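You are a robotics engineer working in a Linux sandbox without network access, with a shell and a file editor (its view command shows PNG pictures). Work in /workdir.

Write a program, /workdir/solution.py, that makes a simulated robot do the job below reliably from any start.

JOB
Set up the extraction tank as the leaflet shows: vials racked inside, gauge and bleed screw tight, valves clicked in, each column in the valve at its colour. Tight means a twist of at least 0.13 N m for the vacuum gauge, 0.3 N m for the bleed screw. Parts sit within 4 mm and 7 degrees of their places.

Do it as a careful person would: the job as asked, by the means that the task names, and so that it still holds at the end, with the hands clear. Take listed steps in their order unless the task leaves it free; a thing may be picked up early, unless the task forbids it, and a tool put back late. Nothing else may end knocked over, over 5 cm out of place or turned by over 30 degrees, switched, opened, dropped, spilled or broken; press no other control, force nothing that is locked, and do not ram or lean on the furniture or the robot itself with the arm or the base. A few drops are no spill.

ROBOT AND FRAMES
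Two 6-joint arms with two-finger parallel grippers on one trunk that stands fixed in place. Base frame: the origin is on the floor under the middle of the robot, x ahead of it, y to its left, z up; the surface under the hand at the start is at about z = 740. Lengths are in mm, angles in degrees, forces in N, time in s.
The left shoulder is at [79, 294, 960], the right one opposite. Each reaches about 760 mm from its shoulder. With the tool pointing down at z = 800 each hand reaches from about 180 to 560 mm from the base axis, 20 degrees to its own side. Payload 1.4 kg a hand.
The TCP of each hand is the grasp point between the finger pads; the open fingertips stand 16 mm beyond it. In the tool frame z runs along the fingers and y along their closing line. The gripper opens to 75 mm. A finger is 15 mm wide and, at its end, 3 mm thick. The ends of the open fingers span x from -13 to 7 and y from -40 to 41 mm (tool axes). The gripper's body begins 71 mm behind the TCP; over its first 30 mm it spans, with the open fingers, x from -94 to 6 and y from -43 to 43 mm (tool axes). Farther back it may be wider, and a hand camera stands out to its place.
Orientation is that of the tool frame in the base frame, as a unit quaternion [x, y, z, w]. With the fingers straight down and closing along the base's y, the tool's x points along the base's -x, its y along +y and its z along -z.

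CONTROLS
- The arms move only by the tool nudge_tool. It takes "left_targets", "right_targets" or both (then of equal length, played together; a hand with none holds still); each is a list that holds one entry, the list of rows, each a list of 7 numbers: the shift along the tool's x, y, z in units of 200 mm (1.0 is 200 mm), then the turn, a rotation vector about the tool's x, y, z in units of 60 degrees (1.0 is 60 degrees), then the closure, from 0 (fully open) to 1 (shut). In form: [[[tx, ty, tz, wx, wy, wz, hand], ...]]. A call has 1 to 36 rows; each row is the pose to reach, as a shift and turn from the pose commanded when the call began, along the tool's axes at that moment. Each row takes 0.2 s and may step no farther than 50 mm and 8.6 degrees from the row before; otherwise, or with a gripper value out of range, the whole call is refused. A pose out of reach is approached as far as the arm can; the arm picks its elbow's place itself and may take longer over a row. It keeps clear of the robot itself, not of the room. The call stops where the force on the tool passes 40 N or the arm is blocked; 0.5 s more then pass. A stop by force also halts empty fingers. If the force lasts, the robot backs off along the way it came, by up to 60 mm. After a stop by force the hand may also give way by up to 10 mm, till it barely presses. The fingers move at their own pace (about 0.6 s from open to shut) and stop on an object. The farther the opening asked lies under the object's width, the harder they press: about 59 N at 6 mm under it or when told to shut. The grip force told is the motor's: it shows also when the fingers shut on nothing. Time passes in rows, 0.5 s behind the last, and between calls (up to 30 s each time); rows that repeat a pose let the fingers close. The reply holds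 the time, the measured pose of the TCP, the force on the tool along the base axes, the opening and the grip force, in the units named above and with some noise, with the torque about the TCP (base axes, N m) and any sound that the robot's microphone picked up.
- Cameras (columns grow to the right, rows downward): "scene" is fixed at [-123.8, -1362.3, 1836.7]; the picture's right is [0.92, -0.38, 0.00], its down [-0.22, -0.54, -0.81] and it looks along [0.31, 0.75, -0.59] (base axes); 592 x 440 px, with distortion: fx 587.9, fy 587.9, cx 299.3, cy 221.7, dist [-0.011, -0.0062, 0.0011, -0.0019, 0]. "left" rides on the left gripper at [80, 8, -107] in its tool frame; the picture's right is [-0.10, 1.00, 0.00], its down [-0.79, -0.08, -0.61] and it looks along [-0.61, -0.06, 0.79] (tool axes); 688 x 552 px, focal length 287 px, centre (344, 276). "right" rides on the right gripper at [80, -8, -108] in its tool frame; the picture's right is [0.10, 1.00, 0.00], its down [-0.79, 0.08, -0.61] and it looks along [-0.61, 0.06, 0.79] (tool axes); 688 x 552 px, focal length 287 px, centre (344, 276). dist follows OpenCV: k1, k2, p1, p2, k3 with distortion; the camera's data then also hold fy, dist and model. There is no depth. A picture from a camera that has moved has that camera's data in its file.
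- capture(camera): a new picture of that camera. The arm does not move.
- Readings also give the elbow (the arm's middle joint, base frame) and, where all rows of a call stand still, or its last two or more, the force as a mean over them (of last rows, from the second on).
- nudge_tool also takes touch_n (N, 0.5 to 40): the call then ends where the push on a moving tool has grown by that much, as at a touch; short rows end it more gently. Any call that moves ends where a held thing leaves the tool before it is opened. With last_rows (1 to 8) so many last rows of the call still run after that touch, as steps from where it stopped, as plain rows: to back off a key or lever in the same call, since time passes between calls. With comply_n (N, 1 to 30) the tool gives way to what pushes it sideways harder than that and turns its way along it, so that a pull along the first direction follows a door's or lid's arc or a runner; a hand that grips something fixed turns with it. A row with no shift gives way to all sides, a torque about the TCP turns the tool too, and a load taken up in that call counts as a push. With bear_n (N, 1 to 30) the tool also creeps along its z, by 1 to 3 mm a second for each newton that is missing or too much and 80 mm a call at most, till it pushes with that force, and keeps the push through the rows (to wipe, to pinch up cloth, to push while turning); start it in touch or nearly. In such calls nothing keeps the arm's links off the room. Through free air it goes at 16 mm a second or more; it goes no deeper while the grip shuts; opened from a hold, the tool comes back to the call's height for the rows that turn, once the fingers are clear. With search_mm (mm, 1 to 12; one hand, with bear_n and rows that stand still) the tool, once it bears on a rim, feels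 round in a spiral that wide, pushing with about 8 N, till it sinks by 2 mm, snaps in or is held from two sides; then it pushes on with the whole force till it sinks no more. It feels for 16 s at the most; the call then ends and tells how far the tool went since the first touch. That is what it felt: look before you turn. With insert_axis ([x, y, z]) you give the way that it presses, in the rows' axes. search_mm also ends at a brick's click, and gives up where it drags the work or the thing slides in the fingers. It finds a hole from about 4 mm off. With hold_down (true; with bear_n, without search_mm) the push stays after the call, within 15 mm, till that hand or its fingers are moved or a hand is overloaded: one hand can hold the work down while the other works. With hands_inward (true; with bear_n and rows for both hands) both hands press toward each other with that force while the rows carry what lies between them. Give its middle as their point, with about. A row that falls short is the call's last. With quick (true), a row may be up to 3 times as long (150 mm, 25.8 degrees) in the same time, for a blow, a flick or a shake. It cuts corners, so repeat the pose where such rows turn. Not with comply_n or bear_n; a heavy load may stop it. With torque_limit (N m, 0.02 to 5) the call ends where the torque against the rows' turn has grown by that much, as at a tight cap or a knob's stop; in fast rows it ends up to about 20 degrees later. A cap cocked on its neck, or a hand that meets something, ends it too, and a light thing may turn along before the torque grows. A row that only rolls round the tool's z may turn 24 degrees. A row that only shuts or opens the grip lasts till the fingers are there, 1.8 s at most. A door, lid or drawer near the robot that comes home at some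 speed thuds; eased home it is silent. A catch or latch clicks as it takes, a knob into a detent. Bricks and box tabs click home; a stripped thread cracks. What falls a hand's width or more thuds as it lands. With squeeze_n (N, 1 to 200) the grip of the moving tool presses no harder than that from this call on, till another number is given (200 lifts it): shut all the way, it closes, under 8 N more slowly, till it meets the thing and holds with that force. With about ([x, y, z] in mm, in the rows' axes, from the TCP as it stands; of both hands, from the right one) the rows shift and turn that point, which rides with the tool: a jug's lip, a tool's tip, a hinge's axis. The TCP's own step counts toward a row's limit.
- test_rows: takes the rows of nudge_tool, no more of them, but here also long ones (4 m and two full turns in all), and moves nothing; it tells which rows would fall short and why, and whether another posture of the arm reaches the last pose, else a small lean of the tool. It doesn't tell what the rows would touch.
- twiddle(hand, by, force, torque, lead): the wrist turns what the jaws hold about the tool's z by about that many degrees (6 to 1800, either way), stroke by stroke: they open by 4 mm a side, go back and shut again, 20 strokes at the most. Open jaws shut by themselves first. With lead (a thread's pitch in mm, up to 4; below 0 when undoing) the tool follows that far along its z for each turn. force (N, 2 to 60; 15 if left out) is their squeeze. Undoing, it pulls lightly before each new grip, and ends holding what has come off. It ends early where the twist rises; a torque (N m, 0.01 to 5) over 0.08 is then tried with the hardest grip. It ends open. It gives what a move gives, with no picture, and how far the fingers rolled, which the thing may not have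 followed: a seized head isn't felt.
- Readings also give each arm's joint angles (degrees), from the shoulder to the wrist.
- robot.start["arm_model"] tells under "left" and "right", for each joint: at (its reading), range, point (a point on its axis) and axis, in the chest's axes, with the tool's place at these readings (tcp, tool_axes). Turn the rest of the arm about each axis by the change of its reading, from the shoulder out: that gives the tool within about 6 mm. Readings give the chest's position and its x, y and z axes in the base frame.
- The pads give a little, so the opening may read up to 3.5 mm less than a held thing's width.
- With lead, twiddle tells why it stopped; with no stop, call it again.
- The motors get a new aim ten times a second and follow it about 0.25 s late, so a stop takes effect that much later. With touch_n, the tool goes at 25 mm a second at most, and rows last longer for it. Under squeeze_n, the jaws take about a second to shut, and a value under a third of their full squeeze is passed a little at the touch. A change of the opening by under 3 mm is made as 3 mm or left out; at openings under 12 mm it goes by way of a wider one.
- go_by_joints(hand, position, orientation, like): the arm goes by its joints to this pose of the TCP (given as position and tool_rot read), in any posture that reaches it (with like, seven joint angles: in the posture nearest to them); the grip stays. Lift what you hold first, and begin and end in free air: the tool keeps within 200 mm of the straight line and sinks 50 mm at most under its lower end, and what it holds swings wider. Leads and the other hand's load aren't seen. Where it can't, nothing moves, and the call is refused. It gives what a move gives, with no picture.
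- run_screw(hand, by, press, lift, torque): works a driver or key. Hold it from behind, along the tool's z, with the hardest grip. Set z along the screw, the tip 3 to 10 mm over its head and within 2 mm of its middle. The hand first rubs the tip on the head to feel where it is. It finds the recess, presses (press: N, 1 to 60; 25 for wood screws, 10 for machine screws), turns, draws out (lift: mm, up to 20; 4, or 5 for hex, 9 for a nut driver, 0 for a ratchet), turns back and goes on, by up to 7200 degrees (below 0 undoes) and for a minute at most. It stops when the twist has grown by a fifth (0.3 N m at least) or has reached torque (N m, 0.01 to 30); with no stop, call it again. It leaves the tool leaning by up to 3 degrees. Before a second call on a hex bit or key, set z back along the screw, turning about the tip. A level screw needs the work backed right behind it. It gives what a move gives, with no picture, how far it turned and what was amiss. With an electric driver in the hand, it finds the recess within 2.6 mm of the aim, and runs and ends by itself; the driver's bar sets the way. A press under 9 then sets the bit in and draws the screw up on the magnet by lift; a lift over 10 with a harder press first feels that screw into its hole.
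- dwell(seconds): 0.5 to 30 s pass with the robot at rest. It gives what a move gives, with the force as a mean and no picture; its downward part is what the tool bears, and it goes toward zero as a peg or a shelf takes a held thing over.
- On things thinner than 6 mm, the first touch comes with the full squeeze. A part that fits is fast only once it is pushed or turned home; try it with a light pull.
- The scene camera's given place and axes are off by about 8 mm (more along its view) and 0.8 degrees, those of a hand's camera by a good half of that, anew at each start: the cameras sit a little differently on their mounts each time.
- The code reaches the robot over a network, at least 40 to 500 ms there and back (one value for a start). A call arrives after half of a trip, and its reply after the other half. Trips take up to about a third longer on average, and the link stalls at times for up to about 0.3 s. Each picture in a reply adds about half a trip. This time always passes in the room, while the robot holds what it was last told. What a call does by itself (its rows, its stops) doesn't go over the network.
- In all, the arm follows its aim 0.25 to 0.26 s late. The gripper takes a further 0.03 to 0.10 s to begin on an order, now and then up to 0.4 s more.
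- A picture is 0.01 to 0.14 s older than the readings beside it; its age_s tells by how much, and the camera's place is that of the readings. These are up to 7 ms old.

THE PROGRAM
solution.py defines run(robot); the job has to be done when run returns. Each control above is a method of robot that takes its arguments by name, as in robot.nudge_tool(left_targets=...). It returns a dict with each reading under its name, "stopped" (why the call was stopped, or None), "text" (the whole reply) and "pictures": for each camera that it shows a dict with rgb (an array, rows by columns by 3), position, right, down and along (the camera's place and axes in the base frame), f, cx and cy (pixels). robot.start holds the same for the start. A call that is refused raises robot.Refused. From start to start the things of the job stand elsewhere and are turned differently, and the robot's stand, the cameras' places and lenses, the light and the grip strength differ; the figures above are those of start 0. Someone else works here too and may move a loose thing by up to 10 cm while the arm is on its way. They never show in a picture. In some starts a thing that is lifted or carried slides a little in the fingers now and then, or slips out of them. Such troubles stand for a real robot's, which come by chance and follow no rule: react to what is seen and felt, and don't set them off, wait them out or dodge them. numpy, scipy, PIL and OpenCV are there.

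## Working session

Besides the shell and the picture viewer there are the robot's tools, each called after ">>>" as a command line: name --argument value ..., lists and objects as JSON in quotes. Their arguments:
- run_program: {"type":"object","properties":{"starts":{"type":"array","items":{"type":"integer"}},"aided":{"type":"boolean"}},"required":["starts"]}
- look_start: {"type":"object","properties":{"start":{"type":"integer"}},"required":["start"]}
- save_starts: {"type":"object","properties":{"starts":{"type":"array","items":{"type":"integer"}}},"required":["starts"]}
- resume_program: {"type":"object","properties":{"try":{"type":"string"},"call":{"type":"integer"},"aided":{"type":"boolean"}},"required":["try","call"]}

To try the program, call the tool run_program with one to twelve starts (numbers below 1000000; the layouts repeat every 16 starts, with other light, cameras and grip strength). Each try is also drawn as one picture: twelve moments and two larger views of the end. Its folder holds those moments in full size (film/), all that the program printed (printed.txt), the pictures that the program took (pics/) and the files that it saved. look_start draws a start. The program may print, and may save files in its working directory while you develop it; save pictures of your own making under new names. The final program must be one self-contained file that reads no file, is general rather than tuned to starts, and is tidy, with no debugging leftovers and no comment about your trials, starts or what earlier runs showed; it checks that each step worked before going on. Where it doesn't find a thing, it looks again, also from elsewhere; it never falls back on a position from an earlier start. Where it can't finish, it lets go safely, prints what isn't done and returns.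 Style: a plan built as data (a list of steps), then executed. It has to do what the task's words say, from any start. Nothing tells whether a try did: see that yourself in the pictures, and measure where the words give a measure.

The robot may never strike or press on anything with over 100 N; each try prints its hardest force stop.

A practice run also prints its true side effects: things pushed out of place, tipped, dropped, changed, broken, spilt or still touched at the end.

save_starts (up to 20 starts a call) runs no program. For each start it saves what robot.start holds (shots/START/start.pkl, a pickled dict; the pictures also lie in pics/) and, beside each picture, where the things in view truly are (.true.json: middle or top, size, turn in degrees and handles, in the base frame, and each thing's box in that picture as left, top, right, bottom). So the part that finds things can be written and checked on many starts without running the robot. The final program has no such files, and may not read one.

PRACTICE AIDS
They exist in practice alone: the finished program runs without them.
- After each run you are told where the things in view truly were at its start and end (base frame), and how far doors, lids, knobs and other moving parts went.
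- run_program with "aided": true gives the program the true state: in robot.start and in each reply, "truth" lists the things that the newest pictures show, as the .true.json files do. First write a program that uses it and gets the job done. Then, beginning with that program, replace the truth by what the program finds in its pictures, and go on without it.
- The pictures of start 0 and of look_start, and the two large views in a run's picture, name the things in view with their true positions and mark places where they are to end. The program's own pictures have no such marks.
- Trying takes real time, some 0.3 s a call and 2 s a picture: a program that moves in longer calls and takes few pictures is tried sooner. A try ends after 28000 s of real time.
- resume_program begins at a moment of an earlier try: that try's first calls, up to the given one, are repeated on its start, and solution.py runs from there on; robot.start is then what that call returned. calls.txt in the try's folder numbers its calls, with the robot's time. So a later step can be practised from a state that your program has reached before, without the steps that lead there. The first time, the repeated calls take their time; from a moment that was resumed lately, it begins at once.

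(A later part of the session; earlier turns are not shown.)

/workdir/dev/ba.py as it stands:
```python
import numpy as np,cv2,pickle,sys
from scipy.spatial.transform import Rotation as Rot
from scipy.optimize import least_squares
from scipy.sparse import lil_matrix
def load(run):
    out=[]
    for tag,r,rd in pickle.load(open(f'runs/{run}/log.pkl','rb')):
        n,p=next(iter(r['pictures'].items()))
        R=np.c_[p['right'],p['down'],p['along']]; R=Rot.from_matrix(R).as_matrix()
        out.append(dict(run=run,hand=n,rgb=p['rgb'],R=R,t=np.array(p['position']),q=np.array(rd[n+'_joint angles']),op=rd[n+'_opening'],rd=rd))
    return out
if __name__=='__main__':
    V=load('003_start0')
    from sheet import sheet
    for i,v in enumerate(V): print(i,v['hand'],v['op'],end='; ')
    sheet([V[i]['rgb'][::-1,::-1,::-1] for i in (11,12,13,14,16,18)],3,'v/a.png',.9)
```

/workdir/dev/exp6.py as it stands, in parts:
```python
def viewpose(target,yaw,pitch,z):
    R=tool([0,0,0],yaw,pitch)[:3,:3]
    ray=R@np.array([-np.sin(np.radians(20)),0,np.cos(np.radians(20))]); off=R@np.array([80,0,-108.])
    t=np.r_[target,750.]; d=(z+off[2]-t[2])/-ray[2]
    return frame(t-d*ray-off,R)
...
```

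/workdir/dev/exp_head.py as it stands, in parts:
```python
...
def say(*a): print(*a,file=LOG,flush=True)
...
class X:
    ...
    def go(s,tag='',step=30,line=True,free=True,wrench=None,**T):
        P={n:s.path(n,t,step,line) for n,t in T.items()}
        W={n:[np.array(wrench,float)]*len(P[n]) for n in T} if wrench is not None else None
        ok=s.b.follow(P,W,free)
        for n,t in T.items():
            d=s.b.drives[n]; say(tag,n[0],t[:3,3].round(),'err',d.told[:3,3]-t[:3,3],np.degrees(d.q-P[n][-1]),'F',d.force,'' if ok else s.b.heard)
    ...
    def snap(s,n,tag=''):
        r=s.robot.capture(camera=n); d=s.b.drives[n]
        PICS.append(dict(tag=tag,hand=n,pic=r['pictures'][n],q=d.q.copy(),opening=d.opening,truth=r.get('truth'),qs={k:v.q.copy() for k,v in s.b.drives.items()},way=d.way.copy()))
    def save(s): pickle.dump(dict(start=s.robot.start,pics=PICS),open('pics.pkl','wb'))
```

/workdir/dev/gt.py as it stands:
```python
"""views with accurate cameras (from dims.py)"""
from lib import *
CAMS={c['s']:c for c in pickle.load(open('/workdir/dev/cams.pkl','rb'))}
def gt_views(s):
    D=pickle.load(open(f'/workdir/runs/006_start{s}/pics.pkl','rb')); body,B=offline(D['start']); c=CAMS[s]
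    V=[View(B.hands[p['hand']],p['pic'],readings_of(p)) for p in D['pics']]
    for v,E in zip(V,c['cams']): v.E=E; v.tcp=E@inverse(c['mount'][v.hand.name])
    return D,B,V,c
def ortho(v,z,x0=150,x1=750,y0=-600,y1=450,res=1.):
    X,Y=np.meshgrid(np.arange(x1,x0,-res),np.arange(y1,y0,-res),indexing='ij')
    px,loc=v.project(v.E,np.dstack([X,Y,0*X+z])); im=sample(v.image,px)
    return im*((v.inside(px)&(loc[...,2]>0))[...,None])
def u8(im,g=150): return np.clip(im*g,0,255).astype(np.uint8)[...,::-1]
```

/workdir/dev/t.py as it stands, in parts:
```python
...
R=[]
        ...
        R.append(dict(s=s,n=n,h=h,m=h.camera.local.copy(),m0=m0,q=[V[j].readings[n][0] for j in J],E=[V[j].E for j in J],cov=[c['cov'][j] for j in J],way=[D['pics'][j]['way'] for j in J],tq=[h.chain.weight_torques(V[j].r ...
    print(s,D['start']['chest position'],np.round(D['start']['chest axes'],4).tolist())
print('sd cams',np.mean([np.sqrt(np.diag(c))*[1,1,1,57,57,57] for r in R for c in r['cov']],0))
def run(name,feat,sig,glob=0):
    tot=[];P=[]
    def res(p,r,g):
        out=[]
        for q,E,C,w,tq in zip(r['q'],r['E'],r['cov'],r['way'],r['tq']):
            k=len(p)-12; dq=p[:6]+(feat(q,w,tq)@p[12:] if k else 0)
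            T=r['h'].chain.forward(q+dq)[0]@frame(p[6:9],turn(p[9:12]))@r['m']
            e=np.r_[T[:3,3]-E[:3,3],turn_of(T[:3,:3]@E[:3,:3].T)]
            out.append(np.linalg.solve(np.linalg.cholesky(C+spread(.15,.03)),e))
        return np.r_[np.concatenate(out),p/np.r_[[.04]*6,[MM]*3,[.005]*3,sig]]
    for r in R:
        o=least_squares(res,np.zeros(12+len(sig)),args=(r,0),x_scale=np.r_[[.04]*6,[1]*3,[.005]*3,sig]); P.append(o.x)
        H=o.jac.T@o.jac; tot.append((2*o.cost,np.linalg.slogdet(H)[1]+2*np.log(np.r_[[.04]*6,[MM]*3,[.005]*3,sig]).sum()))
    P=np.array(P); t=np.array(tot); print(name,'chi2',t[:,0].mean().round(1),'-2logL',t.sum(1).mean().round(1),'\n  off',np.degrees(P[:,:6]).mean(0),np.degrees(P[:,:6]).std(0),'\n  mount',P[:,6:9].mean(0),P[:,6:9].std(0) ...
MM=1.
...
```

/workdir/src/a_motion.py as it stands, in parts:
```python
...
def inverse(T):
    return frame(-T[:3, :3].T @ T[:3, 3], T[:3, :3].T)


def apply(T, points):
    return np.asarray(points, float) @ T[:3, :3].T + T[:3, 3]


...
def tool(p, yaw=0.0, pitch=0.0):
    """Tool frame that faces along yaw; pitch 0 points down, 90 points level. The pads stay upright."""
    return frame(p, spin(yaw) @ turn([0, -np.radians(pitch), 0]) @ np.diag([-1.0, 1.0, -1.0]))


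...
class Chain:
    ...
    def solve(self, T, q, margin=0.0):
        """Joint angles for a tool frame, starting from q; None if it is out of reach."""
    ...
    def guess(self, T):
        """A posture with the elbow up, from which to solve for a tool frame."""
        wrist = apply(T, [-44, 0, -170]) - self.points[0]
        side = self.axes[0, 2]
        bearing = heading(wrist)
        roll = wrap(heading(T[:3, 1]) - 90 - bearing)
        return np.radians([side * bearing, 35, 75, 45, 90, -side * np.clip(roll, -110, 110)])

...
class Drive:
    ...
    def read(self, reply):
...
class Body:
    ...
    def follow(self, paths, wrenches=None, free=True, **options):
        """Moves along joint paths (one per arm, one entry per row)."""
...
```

```bash
cd /workdir; python3 - <<'E'
s=open('dev/t.py').read()
s=s[:s.index('MM=1.')].replace("    print(s,D['start']","    #print(s,D['start']")
s=s.replace("P=np.array(P); t=np.array(tot);","P=np.array(P); t=np.array(tot); print(t[:,0].round());")
s+='''MM=1.
f1=lambda q,w,t:np.c_[t*[0,1,1,0,0,0],t*[0,0,0,1,1,1]]
run('sag2',f1,np.radians([.1,1]))
run('sag2+way',lambda q,w,t:np.c_[f1(q,w,t),np.diag(w)],np.radians([.1,1]+[.15]*6))
run('sag2+gain+way',lambda q,w,t:np.c_[f1(q,w,t),np.diag(q-np.radians([0,30,80,60,90,0])),np.diag(w)],np.radians([.1,1]+[.7]*6+[.15]*6))
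for r in R[:8]:
    print(r['s'],r['n'])
    for q,E,w in zip(r['q'],r['E'],r['way']):
        qt=r['h'].chain.solve(E@inverse(r['m']),q); print('   ',np.degrees(q).round(),w.astype(int),np.degrees(qt-q))
'''
open('dev/t.py','w').write(s)
E
python3 dev/t.py
```

```text
sd cams [0.93 0.94 1.03 0.15 0.17 0.13]
[204. 288. 268. 240. 337. 694.  84. 628. 380. 427. 148. 234.  77. 295.  93. 148. 151. 153.]
sag2 chi2 269.2 -2logL 334.9 
  off [ 0.35  1.62 -0.53  0.28  0.95  1.77] [1.43 3.07 2.27 2.67 1.34 2.48] 
  mount [-0.19  0.42  0.82] [1.68 0.81 2.13] [ 0.12  0.44 -0.04] [0.77 0.26 0.06] 
  x [-0.05  0.46] [0.11 0.9 ]
[151. 133. 131. 194. 141. 203.  30. 216. 246. 367.  31. 136.  40. 165.  32.  42.  30. 124.]
sag2+way chi2 134.0 -2logL 216.8 
  off [ 0.42  1.44 -0.32  0.15  1.05  1.76] [1.37 2.77 1.96 2.47 1.34 2.43] 
  mount [-0.33 -0.05  1.19] [1.79 0.88 1.73] [ 0.08  0.54 -0.01] [0.72 0.28 0.06] 
  x [-0.05  0.44 -0.14 -0.06 -0.06  0.01  0.01 -0.12] [0.1  0.88 0.14 0.15 0.09 0.13 0.16 0.14]
[120.  63. 122. 130.  87. 117.  22. 125. 227. 240.  28.  64.  37.  74.  21.  32.  24.  61.]
sag2+gain+way chi2 88.6 -2logL 180.9 
  off [ 0.55  1.16 -0.16 -0.05  1.12  1.78] [1.4  2.37 2.2  2.3  1.35 2.44] 
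  mount [-0.86 -0.3   0.49] [1.04 1.05 0.49] [0.07 0.37 0.  ] [0.66 0.22 0.05] 
  x [-0.03  0.67 -0.3  -0.4   0.07  0.6  -0.56 -0.13 -0.12 -0.02 -0.06 -0.03  0.03 -0.1 ] [0.08 1.01 0.79 0.53 0.53 0.55 0.48 0.29 0.09 0.14 0.09 0.1  0.14 0.22]
0 left
    [30. 20. 83. 63. 91.  5.] [ 1  1 -1 -1  1 -1] [-1.43  4.21 -3.93  4.64  0.86  1.97]
    [ 29.  14. 104.  53.  95.  29.] [-1 -1  1 -1  1  1] [-1.27  4.54 -3.83  4.44  0.78  1.91]
    [18. 35. 77. 48. 92.  3.] [-1  1 -1 -1 -1 -1] [-0.39  5.   -6.66  6.86  1.62  2.99]
    [ 24.  29.  84.  51.  79. -34.] [ 1 -1  1  1 -1 -1] [-0.84  4.28 -4.58  5.03  1.66  2.58]
    [ 31.  14. 101.  58. 103.  65.] [ 1 -1  1  1  1  1] [-3.77  4.8  -3.28  1.81 -0.67 -2.95]
0 right
    [15. 11. 93. 61. 90.  0.] [-1 -1  1 -1 -1 -1] [ 1.3   2.43 -2.14  2.06  2.9   0.94]
    [-16.  16. 102.  53.  87. -16.] [-1  1  1 -1 -1 -1] [ 1.72  1.39 -1.17  1.44  2.75  1.29]
    [-13.  35.  77.  50.  81. -26.] [ 1  1 -1 -1 -1 -1] [ 1.21  1.88 -2.21  2.16  3.04  1.09]
    [ -9.  24.  90.  59.  71. -68.] [ 1 -1  1  1 -1 -1] [ 1.36  1.   -0.66  0.44  2.82  1.45]
    [ 35.  -1. 118.  42. 112.  46.] [ 1 -1  1 -1  1  1] [ 0.03  2.63 -2.03  2.04  1.75  0.16]
1 left
    [30. 20. 83. 63. 91.  5.] [-1  1  1 -1  1 -1] [ 1.58  1.82 -2.18  5.04  1.83  6.97]
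    [43. 29. 82. 60. 97. 43.] [ 1  1 -1 -1  1  1] [-1.71  2.21 -0.5   2.22 -0.86  2.81]
    [31. 50. 52. 59. 96. 15.] [-1  1 -1 -1 -1 -1] [-0.78  2.38 -2.64  4.76  0.15  4.05]
    [ 36.  44.  62.  58.  82. -22.] [ 1 -1  1 -1 -1 -1] [-1.    1.65 -0.7   2.95  0.52  3.73]
    [ 45.  32.  76.  70. 104.  80.] [ 1 -1  1  1  1  1] [-2.27  2.04 -0.6   2.2  -1.41  1.48]
1 right
    [16. 11. 94. 60. 90.  1.] [ 1  1 -1 -1 -1  1] [ 0.48 -2.11  3.31 -3.76  1.5  -4.91]
    [-33.  27.  86.  58.  85. -32.] [-1  1 -1 -1 -1 -1] [ 2.26 -2.37  3.43 -4.45  4.29 -1.98]
    [-26.  47.  56.  62.  77. -39.] [ 1  1 -1  1 -1 -1] [ 2.2  -1.95  2.87 -3.75  4.73 -2.3 ]
    [-25.  35.  74.  69.  70. -85.] [ 1 -1  1  1 -1 -1] [ 2.41 -0.84  0.85 -2.97  4.41 -2.31]
    [ 12. -13. 129.  36. 102.  24.] [ 1 -1  1 -1  1  1] [ 0.41 -1.26  1.6  -2.9   1.38 -4.28]
2 left
    [30. 20. 83. 62. 91.  5.] [ 1  1 -1 -1  1  1] [-0.67  4.45 -4.34  4.97  2.88  0.46]
    [ 17.  -9. 128.  52.  93.  17.] [-1 -1  1 -1  1  1] [-0.01  5.17 -2.61  2.46  2.82  1.  ]
    [  9.   4. 119.  37.  89.  -6.] [-1  1 -1 -1 -1 -1] [ 0.7   4.76 -3.86  4.25  3.34  1.84]
    [ 17.  -3. 124.  45.  76. -41.] [ 1 -1  1  1 -1 -1] [-0.13  4.8  -2.94  2.85  3.28  1.18]
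    [ 21. -12. 128.  55. 102.  55.] [ 1 -1  1  1  1  1] [-1.08  5.17 -2.57  2.44  2.31  0.25]
2 right
    [15. 11. 94. 60. 90.  0.] [-1 -1  1 -1  1 -1] [ 0.82  2.9  -2.49  2.57  2.19  0.75]
    [  0. -12. 130.  51.  90.  -0.] [-1 -1  1 -1 -1 -1] [ 1.41  2.81 -1.33  1.14  1.97  1.28]
    [ -1.   5. 118.  38.  85. -15.] [-1  1 -1 -1 -1 -1] [ 1.35  2.28 -1.87  1.97  2.35  1.28]
    [  8.  -5. 125.  48.  74. -51.] [ 1 -1  1  1 -1 -1] [ 1.1   1.98 -0.91  0.68  2.53  1.53]
    [ 58.   7. 109.  54. 118.  70.] [ 1  1 -1  1  1  1] [-0.89  2.7  -1.62  2.06  1.47 -0.51]
3 left
    [30. 20. 83. 63. 91.  5.] [ 1  1 -1 -1  1 -1] [-0.69  0.04  0.87 -0.67 -0.71  3.07]
    [ 20.  -8. 127.  51.  93.  19.] [-1 -1  1 -1  1  1] [-0.36  0.25  0.53 -0.43 -0.65  3.16]
    [ 11.   0. 123.  37.  90.  -3.] [-1  1 -1 -1 -1 -1] [-0.32  0.2   0.23 -0.24 -0.27  3.22]
    [ 19.  -6. 126.  45.  77. -40.] [ 1 -1  1  1 -1 -1] [-0.4  -0.46  1.14 -1.35 -0.02  3.58]
    [ 24. -11. 127.  56. 102.  58.] [ 1 -1  1  1  1  1] [-1.68  0.29  0.53 -0.53 -1.85  2.2 ]
3 right
    [15. 11. 94. 60. 91.  0.] [-1 -1  1 -1  1 -1] [-0.02  2.86 -2.37  2.7   0.71  0.78]
    [ -3. -11. 130.  52.  90.  -3.] [-1 -1  1 -1 -1 -1] [ 0.72  2.8  -1.12  1.05  0.67  1.46]
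    [ -3.   2. 122.  37.  84. -17.] [-1  1 -1 -1 -1 -1] [ 0.69  2.36 -1.58  1.67  1.    1.52]
    [  6.  -9. 128.  49.  74. -52.] [ 1 -1  1  1 -1 -1] [ 0.16  1.83 -0.41  0.17  0.81  1.26]
    [ 57.   5. 111.  54. 117.  69.] [ 1  1 -1  1  1  1] [-1.88  2.47 -1.39  2.34 -0.38 -0.58]
```

```bash
cd /workdir; python3 - <<'E'
s=open('dev/t.py').read()
s=s[:s.index('MM=1.')]
s+='''MM=10.
f1=lambda q,w,t:np.c_[t*[0,1,1,0,0,0],t*[0,0,0,1,1,1]]
run('sag2',f1,np.radians([.1,1]))
run('sag2+way',lambda q,w,t:np.c_[f1(q,w,t),np.diag(w)],np.radians([.1,1]+[.15]*6))
for r in R[:6]: 
    d=inverse(r['m'])@r['m0']; print(r['s'],r['n'],r['m'][:3,3],r['m0'][:3,3],CAMS[r['s']]['mount'][r['n']][:3,3])
'''
open('dev/t.py','w').write(s)
E
python3 dev/t.py; cat dev/fitk.py | head -40
```

```text
sd cams [0.93 0.94 1.03 0.15 0.17 0.13]
[201. 269. 250. 235. 313. 675.  80. 597. 376. 399. 145. 191.  68. 252.  91. 141. 149. 145.]
sag2 chi2 254.2 -2logL 332.0 
  off [ 0.34  1.63 -0.42  0.14  0.96  1.77] [1.42 3.06 2.29 2.65 1.34 2.46] 
  mount [-0.31  0.42  0.56] [1.88 1.17 6.14] [ 0.12  0.42 -0.02] [0.76 0.25 0.04] 
  x [-0.05  0.6 ] [0.11 1.02]
[145. 114. 127. 181. 101. 166.  27. 170. 238. 309.  29. 102.  37. 130.  31.  37.  28. 115.]
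sag2+way chi2 115.8 -2logL 210.0 
  off [ 0.43  1.27 -0.91  0.63  1.03  1.77] [1.36 2.68 2.15 2.62 1.33 2.36] 
  mount [0.48 0.02 4.57] [2.49 1.51 5.29] [ 0.04  0.47 -0.02] [0.73 0.31 0.04] 
  x [-0.05  0.91 -0.14 -0.05 -0.04  0.01  0.01 -0.11] [0.09 1.21 0.13 0.17 0.14 0.16 0.18 0.13]
0 left [  79.64   12.8  -117.77] [  80.82    6.7  -107.37] [  79.56   11.44 -118.04]
0 right [  89.91  -13.17 -113.18] [  80.59   -7.64 -107.67] [  89.79  -12.85 -113.16]
1 left [  84.9    12.11 -113.42] [  79.02    7.42 -107.65] [  84.82   10.66 -113.61]
1 right [  79.82  -14.83 -112.03] [  80.02   -8.43 -107.83] [  80.04  -13.28 -112.14]
2 left [  81.25    8.94 -116.52] [  80.73    7.42 -107.82] [  81.16    7.06 -116.69]
2 right [  85.94  -11.26 -115.52] [  80.2    -7.48 -107.93] [  86.12   -9.86 -115.7 ]
import sys; sys.path.insert(0,'dev')
from kin import *
np.set_printoptions(precision=2,suppress=True,linewidth=170)
V,X=pickle.load(open('dev/ba0.pkl','rb'))
d=pickle.load(open('shots/0/start.pkl','rb'))
A={h:Arm(d['arm_model'][h]) for h in ('left','right')}
V=[v for i,v in enumerate(V) if v['ninl']>55 and i not in (28,)]
for v in V:
    h=v['hand']; q=np.radians(v['q'][J]); p,R,pts,axs=A[h].fk(q)
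    pr=np.array(v['rd'][h+'_position']); Rr=Rot.from_quat(v['rd'][h+'_tool_rot']).as_matrix()
    v['pts'],v['axs']=pts,axs
    com=[(pts[1]+pts[2])/2,(pts[2]+pts[3])/2,(pts[3]+pts[4])/2,pts[4],pts[5]+R[:,2]*30]; m=[1.5,1.0,.45,.4,.7]
    v['tau']=np.array([sum(m[i]*np.cross(com[i]-pts[j],[0,0,-9.81e-3])@axs[j] for i in range(max(j-1,0),5)) for j in range(6)])
    if v is V[0] or v is V[5] or v is V[-1]: print(h,'fk-read',p-pr,np.degrees(Rot.from_matrix(R@Rr.T).as_rotvec()),'cam in tool',R.T@(v['t']-p),np.degrees(Rot.from_matrix(R.T@v['R']).as_rotvec()),v['tau'])
def res(x,show=False,mode=0):
    out=[]
    for v in V:
        y=x[7:25] if v['hand']=='left' else x[25:43]
        dq=np.radians(y[:6]+y[6:12]*v['tau'])
        R=np.eye(3);t=np.zeros(3)
        for i in range(6):
            Ri=rot(v['axs'][i]*dq[i]); t=t+R@(v['pts'][i]-Ri@v['pts'][i]); R=R@Ri
        tc=R@(v['t']+v['R']@y[12:15])+t; Rc=R@v['R']@rot(np.radians(y[15:18]))
        G=rot(np.radians(x[3:6])); c=np.array([400,0,900]); tt=(1+x[6]/100)*G@(v['tt']-c)+c+x[:3]; Rt=G@v['Rt']
        e=np.r_[tt-tc,np.degrees(Rot.from_matrix(Rt@Rc.T).as_rotvec())]
        if show: print(v['hand'],v['ninl'],e)
        out.append(e/[1,1,1,.15,.15,.15]*min(1,v['ninl']/150))
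    pr=np.r_[[3]*6,[.01,.3,.3,1,1,1],[4]*3,[.5]*3]
    return np.r_[np.concatenate(out),x[7:25]/pr,x[25:43]/pr]
s=least_squares(res,np.zeros(43),loss='soft_l1'); res(s.x,True); print(s.x[:7]); print(s.x[7:25].reshape(3,6)); print(s.x[25:].reshape(3,6))
x=s.x; G=rot(np.radians(x[3:6])); c=np.array([400,0,900])
V,X=pickle.load(open('dev/ba0.pkl','rb'))
for v in V: v['tt']=(1+x[6]/100)*G@(v['tt']-c)+c+x[:3]; v['Rt']=G@v['Rt']
pickle.dump(V,open('dev/ba0b.pkl','wb'))
```

```bash
cd /workdir; cat dev/fingers.py; python3 -c "
import pickle,numpy as np
np.set_printoptions(precision=2,suppress=True,linewidth=170)
M=pickle.load(open('dev/mounts.pkl','rb')); print(type(M)); 
for k in list(M)[:8]: print(k,M[k] if isinstance(M,dict) else '')"
```

```text
from lib import *
import lib
from scipy.optimize import least_squares
from scipy.sparse import lil_matrix
from ba import load
# silhouette points: flood the dark gripper, take subpixel boundary per row near predicted edges
cams=[]
def edges_of(view,hand,mount,op,F):
    out=[]
    for sign in (-1,1):
        for kind in (0,1):
            z=np.linspace(12,-58,70); I=lambda c:np.interp(-z,-F[:,0],F[:,c])
            P=np.c_[I(1),sign*(op/2+I(3)),z] if kind==0 else np.c_[I(2),0*z+sign*op/2,z]
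            px=view.project(mount,P)[0]; o=sign if kind==0 else -sign
            if op<60 and (kind==1 and op<40 or kind==0 and op<10): continue
            for p in px:
                r=int(round(p[1])); 
                if kind==1 and r>345: continue
                x=np.arange(-R,R+1)*o+int(round(p[0])); L=view.image[r,x].mean(1); g=L[2:]-L[:-2]; k=g.argmax()
                if 2<=k<len(g)-2 and g[k]>.16 and L[max(k-3,0)]<.5 and L[min(k+4,len(L)-1)]>.7:
                    d=.5*(g[k+1]-g[k-1])/(2*g[k]-g[k+1]-g[k-1]); out.append((sign,kind,op,x[k+1]+o*d,r))
    return out
F=np.array([[16,5,-8,2.0],[11,6.5,-12,3],[3,6.5,-18,4],[-5,6.5,-25,5],[-15,6.5,-36,7.5],[-30,6.5,-53,11],[-45,6.5,-70,15],[-58,6.5,-83,18],[-71,6.5,-94,21]],float)
for s in range(16):
    st=pickle.load(open(f'shots/{s}/start.pkl','rb')); body,B=offline(st)
    for n,h in B.hands.items():
        V=[(View(h,st['pictures'][n],None),75.)]
        if os.path.exists(f'runs/006_start{s}/pics.pkl'): V+=[(View(h,p['pic'],None),75.) for p in pickle.load(open(f'runs/006_start{s}/pics.pkl','rb'))['pics'] if p['hand']==n][:3]
        if s in (0,2,4,10):
            seen=set()
            for v in load(f'003_start{s}'):
                if v['hand']==n and 10<v['op']<70 and round(v['op']) not in seen:
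                    seen.add(round(v['op'])); V.append((View(h,dict(rgb=v['rgb'],f=287,cx=344,cy=276),None,V[0][0].grey),v['op']))
        lib.FINGER=F
        m0=h.camera.local.copy()
        for v,op in V[:1]:
            f=FingerFit(v,h,h.pose(),B.doubt(h,h.camera),[]); B.update(f)
        cams.append(dict(s=s,n=n,V=V,m0=m0,m=h.camera.local.copy(),h=h))
X=np.array([np.r_[c['m'][:3,3]-c['m0'][:3,3],turn_of(c['m'][:3,:3]@c['m0'][:3,:3].T)] for c in cams])
mount=lambda c,x:twisted(c['m0'],x,c['m0'][:3,3])
K=len(F)-2
for R in (8,5,3):
    for c,x in zip(cams,X): c['E']=np.array([e for v,op in c['V'] for e in edges_of(v,c['h'],mount(c,x),op,F)])
    def table(p):
        G=F.copy(); G[1:-1,2]=p[:K]; G[1:-1,3]=p[K:2*K]; return G
    def res(p,split=False):
        G=table(p); out=[]
        for c,x in zip(cams,p[2*K:].reshape(-1,6)):
            M=mount(c,x); E=c['E']; r=np.zeros(len(E))
            for key in np.unique(E[:,:3],axis=0):
                sign,kind,op=key; m=(E[:,:3]==key).all(1)
                P=np.c_[G[:,1],sign*(op/2+G[:,3]),G[:,0]] if kind==0 else np.c_[G[:,2],0*G[:,0]+sign*op/2,G[:,0]]
                px=c['V'][0][0].project(M,P)[0]; r[m]=(E[m,3]-np.interp(E[m,4],px[:,1],px[:,0]))*(sign if kind==0 else -sign)
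            out.append(np.r_[r,x/[5,5,5,.01,.01,.01]*.7])
        return out if split else np.concatenate(out)
    p=np.r_[F[1:-1,2],F[1:-1,3],X.ravel()]
    o=res(p,True); S=lil_matrix((sum(map(len,o)),len(p)),dtype=int); a=0
    for k,r in enumerate(o): S[a:a+len(r),:2*K]=1; S[a:a+len(r),2*K+6*k:2*K+6*k+6]=1; a+=len(r)
    sol=least_squares(res,p,jac_sparsity=S,loss='soft_l1',f_scale=.7,x_scale='jac',max_nfev=25,tr_options=dict(atol=1e-10,btol=1e-10,maxiter=2000)); p=sol.x
    F=table(p); X=p[2*K:].reshape(-1,6); print(R,np.median(np.abs(sol.fun)))
print(F); print('mean',X.mean(0)*[1,1,1,57,57,57],'sd',X.std(0)*[1,1,1,57,57,57])
print(np.array([np.median(np.abs(r)) for r in res(p,True)]))
pickle.dump({(c['s'],c['n']):mount(c,x) for c,x in zip(cams,X)},open('dev/mounts.pkl','wb'))
print(X[:,:3].round(1).T)
<class 'dict'>
(0, 'left') [[  -0.09   -0.78   -0.62   78.99]
 [   1.     -0.07   -0.07    9.19]
 [   0.01   -0.62    0.78 -117.27]
 [   0.      0.      0.      1.  ]]
(0, 'right') [[   0.1    -0.78   -0.61   89.94]
 [   0.99    0.08    0.06   -8.89]
 [  -0.     -0.62    0.79 -113.13]
 [   0.      0.      0.      1.  ]]
(1, 'left') [[  -0.1    -0.79   -0.61   84.66]
 [   1.     -0.08   -0.06    8.82]
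 [  -0.     -0.61    0.79 -113.47]
 [   0.      0.      0.      1.  ]]
(1, 'right') [[   0.11   -0.78   -0.61   79.38]
 [   0.99    0.08    0.07  -11.11]
 [  -0.     -0.62    0.79 -111.74]
 [   0.      0.      0.      1.  ]]
(2, 'left') [[  -0.09   -0.79   -0.61   80.78]
 [   1.     -0.06   -0.06    5.57]
 [   0.01   -0.61    0.79 -116.26]
 [   0.      0.      0.      1.  ]]
(2, 'right') [[   0.1    -0.78   -0.61   85.9 ]
 [   1.      0.07    0.06   -7.44]
 [  -0.     -0.62    0.79 -115.71]
 [   0.      0.      0.      1.  ]]
(3, 'left') [[  -0.11   -0.78   -0.61   82.17]
 [   0.99   -0.08   -0.07    9.82]
 [   0.     -0.61    0.79 -108.22]
 [   0.      0.      0.      1.  ]]
(3, 'right') [[   0.1    -0.78   -0.61   81.85]
 [   0.99    0.08    0.07  -12.17]
 [  -0.01   -0.62    0.79 -110.44]
 [   0.      0.      0.      1.  ]]
```

```bash
cd /workdir; cat > dev/expcal.py <<'E'
def run(robot):
    x=X(robot); D=x.b.drives; rng=np.random.default_rng(5)
    try:
        lid=np.array([t for t in robot.start['truth'] if t['name']=='tank lid'][0]['centre'][:2])
        park={'left':tool([250,450,1000],20,10),'right':tool([250,-480,1000],-20,10)}
        for n,o in (('left','right'),('right','left')):
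            x.go(line=False,**{o:park[o]}); c=D[n].chain; P=[]
            while len(P)<22:
                T=viewpose(lid+[rng.uniform(-70,0),rng.uniform(-50,50)],rng.uniform(-110,110),rng.uniform(-15,65),rng.uniform(890,960))
                if T[0,3]<270 or T[0,3]>lid[0]+30 or abs(T[1,3]-lid[1])>260 or apply(T,[-94,0,-71])[0]>lid[0]+110 or apply(T,[90,0,-110])[0]>lid[0]+110 or apply(T,[0,0,-200])[0]<170 or apply(T,[-44,0,-200])[0]>lid[0]+60: continue
                q=c.solve(T,c.guess(T),0.1)
                if q is not None: P.append(q)
            q=D[n].q; k=0
            while P:
                q=P.pop(int(np.argmin([np.abs(p-q).max() for p in P]))); k+=1
                for qq in [q]+([q+np.radians(2.5)*rng.choice([-1,1],6),q] if k%5==0 else []):
                    m=int(np.degrees(np.abs(qq-D[n].q).max())/6)+2; a=D[n].q
                    ok=x.b.follow({n:[a+(qq-a)*(i+1)/m for i in range(m)]}); x.snap(n)
                    if not ok: say(x.b.heard)
    finally: x.save()
E
python3 - <<'E'
s=open('/workdir/dev/exp6.py').read()
open('/workdir/solution.py','w').write(open('/workdir/src/a_motion.py').read()+open('/workdir/dev/exp_head.py').read()+s[:s.index('def run')]+open('/workdir/dev/expcal.py').read())
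import pickle,numpy as np
M=pickle.load(open('/workdir/dev/mounts.pkl','rb'))
for n in ('left','right'):
    a=np.array([m[:3,3] for k,m in M.items() if k[1]==n]); print(a.mean(0),a.std(0))
E
```

```text
[  79.24104826    8.24454309 -109.2818819 ] [3.05201405 1.89773621 4.6752985 ]
[  80.28335844   -8.55510524 -110.51526872] [4.37353346 2.32233405 5.4103896 ]
```

>>> run_program --starts '[0,2,6,8]' --aided true

```text
start 0: the program ran to its end; ended at 107 s after 122 calls; force stops 0; side effects: none; picture: runs/007_start0/film.png
truly, at the start (base frame, mm): vacuum tank middle [592.0, -125.0, 788.0], turned -94.0 degrees; vial rack middle [350.0, -142.0, 775.0], turned -93.0 degrees; tank lid middle [470.0, -125.0, 758.0], turned -93.0 degrees; collection vial middle [338.0, -340.0, 778.0], turned -90.0 degrees; extraction column middle [411.0, 189.0, 775.0], turned -176.0 degrees; collection vial middle [386.0, -340.0, 778.0], turned -90.0 degrees; extraction column middle [299.0, 201.0, 775.0], turned 143.0 degrees; collection vial middle [434.0, -340.0, 778.0], turned -90.0 degrees; extraction column middle [609.0, 93.0, 775.0], turned -32.0 degrees; collection vial middle [482.0, -339.0, 778.0], turned -90.0 degrees; extraction column middle [407.0, 228.0, 775.0], turned 77.0 degrees; collection vial middle [530.0, -339.0, 778.0], turned -90.0 degrees; extraction column middle [392.0, 139.0, 781.0], turned -89.0 degrees; vacuum gauge middle [487.0, -488.0, 756.0], turned -168.0 degrees; bleed screw middle [508.0, -401.0, 753.0], turned 106.0 degrees; flow valve middle [279.0, -4.0, 747.0], turned 172.0 degrees
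truly, at the end (base frame, mm): vacuum tank middle [592.0, -125.0, 788.0], turned -94.0 degrees; vial rack middle [350.0, -142.0, 775.0], turned -93.0 degrees; tank lid middle [470.0, -125.0, 758.0], turned -93.0 degrees; collection vial middle [338.0, -340.0, 778.0], turned -90.0 degrees; extraction column middle [411.0, 189.0, 775.0], turned -176.0 degrees; collection vial middle [386.0, -340.0, 778.0], turned -90.0 degrees; extraction column middle [299.0, 201.0, 775.0], turned 143.0 degrees; collection vial middle [434.0, -340.0, 778.0], turned -90.0 degrees; extraction column middle [609.0, 93.0, 775.0], turned -32.0 degrees; collection vial middle [482.0, -339.0, 778.0], turned -90.0 degrees; extraction column middle [407.0, 228.0, 775.0], turned 77.0 degrees; collection vial middle [530.0, -339.0, 778.0], turned -90.0 degrees; extraction column middle [392.0, 139.0, 781.0], turned -89.0 degrees; vacuum gauge middle [487.0, -488.0, 756.0], turned -168.0 degrees; bleed screw middle [508.0, -401.0, 753.0], turned 106.0 degrees; flow valve middle [279.0, -4.0, 747.0], turned 172.0 degrees

start 2: the program ran to its end; ended at 138 s after 122 calls; force stops 0; side effects: none; picture: runs/007_start2/film.png
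truly, at the start (base frame, mm): vacuum tank middle [488.0, -18.0, 788.0], turned -88.0 degrees; vial rack middle [250.0, -12.0, 775.0], turned -89.0 degrees; tank lid middle [344.0, -30.0, 758.0], turned -87.0 degrees; collection vial middle [231.0, -211.0, 778.0], turned -89.0 degrees; extraction column middle [511.0, 214.0, 775.0], turned 90.0 degrees; collection vial middle [279.0, -210.0, 778.0], turned -89.0 degrees; extraction column middle [234.0, 300.0, 775.0], turned 59.0 degrees; collection vial middle [327.0, -209.0, 778.0], turned -89.0 degrees; extraction column middle [401.0, 298.0, 775.0], turned 152.0 degrees; collection vial middle [375.0, -208.0, 778.0], turned -89.0 degrees; extraction column middle [273.0, 325.0, 775.0], turned 76.0 degrees; collection vial middle [423.0, -207.0, 778.0], turned -89.0 degrees; extraction column middle [353.0, 310.0, 775.0], turned 51.0 degrees; vacuum gauge middle [397.0, -374.0, 756.0], turned 82.0 degrees; bleed screw middle [372.0, -267.0, 753.0], turned -30.0 degrees; flow valve middle [212.0, 197.0, 747.0], turned 12.0 degrees
truly, at the end (base frame, mm): vacuum tank middle [488.0, -18.0, 788.0], turned -88.0 degrees; vial rack middle [200.0, 16.0, 775.0], turned -87.0 degrees; tank lid middle [344.0, -30.0, 758.0], turned -87.0 degrees; collection vial middle [231.0, -211.0, 778.0], turned -89.0 degrees; extraction column middle [511.0, 214.0, 775.0], turned 90.0 degrees; collection vial middle [279.0, -210.0, 778.0], turned -89.0 degrees; extraction column middle [234.0, 300.0, 775.0], turned 59.0 degrees; collection vial middle [327.0, -209.0, 778.0], turned -89.0 degrees; extraction column middle [401.0, 298.0, 775.0], turned 152.0 degrees; collection vial middle [375.0, -208.0, 778.0], turned -89.0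 degrees; extraction column middle [353.0, 310.0, 775.0], turned 51.0 degrees; vacuum gauge middle [397.0, -374.0, 756.0], turned 82.0 degrees; bleed screw middle [372.0, -267.0, 753.0], turned -30.0 degrees; flow valve middle [212.0, 197.0, 747.0], turned 12.0 degrees; flow valve middle [267.0, 170.0, 762.0], turned -90.0 degrees; flow valve middle [294.0, 199.0, 747.0], turned 179.0 degrees

start 6: the program ran to its end; ended at 143 s after 122 calls; force stops 0; side effects: none; picture: runs/007_start6/film.png
truly, at the start (base frame, mm): vacuum tank middle [587.0, -130.0, 788.0], turned -96.0 degrees; vial rack middle [329.0, -152.0, 775.0], turned -86.0 degrees; tank lid middle [433.0, -144.0, 758.0], turned -95.0 degrees; collection vial middle [319.0, -312.0, 778.0], turned -90.0 degrees; extraction column middle [563.0, 183.0, 775.0], turned 27.0 degrees; collection vial middle [367.0, -312.0, 778.0], turned -90.0 degrees; extraction column middle [319.0, 142.0, 781.0], turned -90.0 degrees; collection vial middle [415.0, -312.0, 778.0], turned -90.0 degrees; extraction column middle [588.0, 234.0, 775.0], turned 41.0 degrees; collection vial middle [463.0, -312.0, 778.0], turned -90.0 degrees; extraction column middle [352.0, 192.0, 748.0], turned 18.0 degrees; collection vial middle [511.0, -312.0, 778.0], turned -90.0 degrees; extraction column middle [415.0, 142.0, 781.0], turned -90.0 degrees; vacuum gauge middle [470.0, -481.0, 756.0], turned -48.0 degrees; bleed screw middle [482.0, -401.0, 753.0], turned 59.0 degrees; flow valve middle [300.0, 24.0, 747.0], turned 85.0 degrees
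truly, at the end (base frame, mm): vacuum tank middle [587.0, -130.0, 788.0], turned -96.0 degrees; vial rack middle [329.0, -152.0, 775.0], turned -86.0 degrees; tank lid middle [433.0, -144.0, 758.0], turned -95.0 degrees; collection vial middle [319.0, -312.0, 778.0], turned -90.0 degrees; extraction column middle [563.0, 183.0, 775.0], turned 27.0 degrees; collection vial middle [367.0, -312.0, 778.0], turned -90.0 degrees; extraction column middle [319.0, 142.0, 781.0], turned -90.0 degrees; collection vial middle [415.0, -312.0, 778.0], turned -90.0 degrees; extraction column middle [588.0, 234.0, 775.0], turned 41.0 degrees; collection vial middle [463.0, -312.0, 778.0], turned -90.0 degrees; extraction column middle [352.0, 192.0, 748.0], turned 18.0 degrees; collection vial middle [511.0, -312.0, 778.0], turned -90.0 degrees; extraction column middle [415.0, 142.0, 781.0], turned -90.0 degrees; vacuum gauge middle [470.0, -481.0, 756.0], turned -48.0 degrees; bleed screw middle [482.0, -401.0, 753.0], turned 59.0 degrees; flow valve middle [300.0, 24.0, 747.0], turned 85.0 degrees

start 8: the program ran to its end; ended at 166 s after 122 calls; force stops 0; side effects: none; picture: runs/007_start8/film.png
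truly, at the start (base frame, mm): vacuum tank middle [543.0, -76.0, 788.0], turned -84.0 degrees; vial rack middle [256.0, -77.0, 775.0], turned -95.0 degrees; tank lid middle [390.0, -93.0, 758.0], turned -89.0 degrees; collection vial middle [269.0, -262.0, 778.0], turned -90.0 degrees; extraction column middle [456.0, 273.0, 775.0], turned -76.0 degrees; collection vial middle [317.0, -262.0, 778.0], turned -90.0 degrees; extraction column middle [281.0, 250.0, 775.0], turned 8.0 degrees; collection vial middle [365.0, -262.0, 778.0], turned -90.0 degrees; extraction column middle [461.0, 192.0, 781.0], turned -90.0 degrees; collection vial middle [413.0, -262.0, 778.0], turned -90.0 degrees; extraction column middle [384.0, 251.0, 775.0], turned -6.0 degrees; collection vial middle [461.0, -262.0, 778.0], turned -90.0 degrees; extraction column middle [365.0, 192.0, 781.0], turned -90.0 degrees; vacuum gauge middle [410.0, -377.0, 756.0], turned -54.0 degrees; bleed screw middle [390.0, -317.0, 753.0], turned 6.0 degrees; flow valve middle [269.0, 120.0, 762.0], turned -90.0 degrees
truly, at the end (base frame, mm): vacuum tank middle [543.0, -76.0, 788.0], turned -84.0 degrees; vial rack middle [256.0, -77.0, 775.0], turned -95.0 degrees; tank lid middle [390.0, -93.0, 758.0], turned -89.0 degrees; collection vial middle [269.0, -262.0, 778.0], turned -90.0 degrees; extraction column middle [456.0, 273.0, 775.0], turned -76.0 degrees; collection vial middle [317.0, -262.0, 778.0], turned -90.0 degrees; extraction column middle [281.0, 250.0, 775.0], turned 8.0 degrees; collection vial middle [365.0, -262.0, 778.0], turned -90.0 degrees; extraction column middle [461.0, 192.0, 781.0], turned -90.0 degrees; collection vial middle [413.0, -262.0, 778.0], turned -90.0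 degrees; extraction column middle [384.0, 251.0, 775.0], turned -6.0 degrees; collection vial middle [461.0, -262.0, 778.0], turned -90.0 degrees; extraction column middle [365.0, 192.0, 781.0], turned -90.0 degrees; vacuum gauge middle [410.0, -377.0, 756.0], turned -54.0 degrees; bleed screw middle [390.0, -317.0, 753.0], turned 6.0 degrees; flow valve middle [269.0, 120.0, 762.0], turned -90.0 degrees
```

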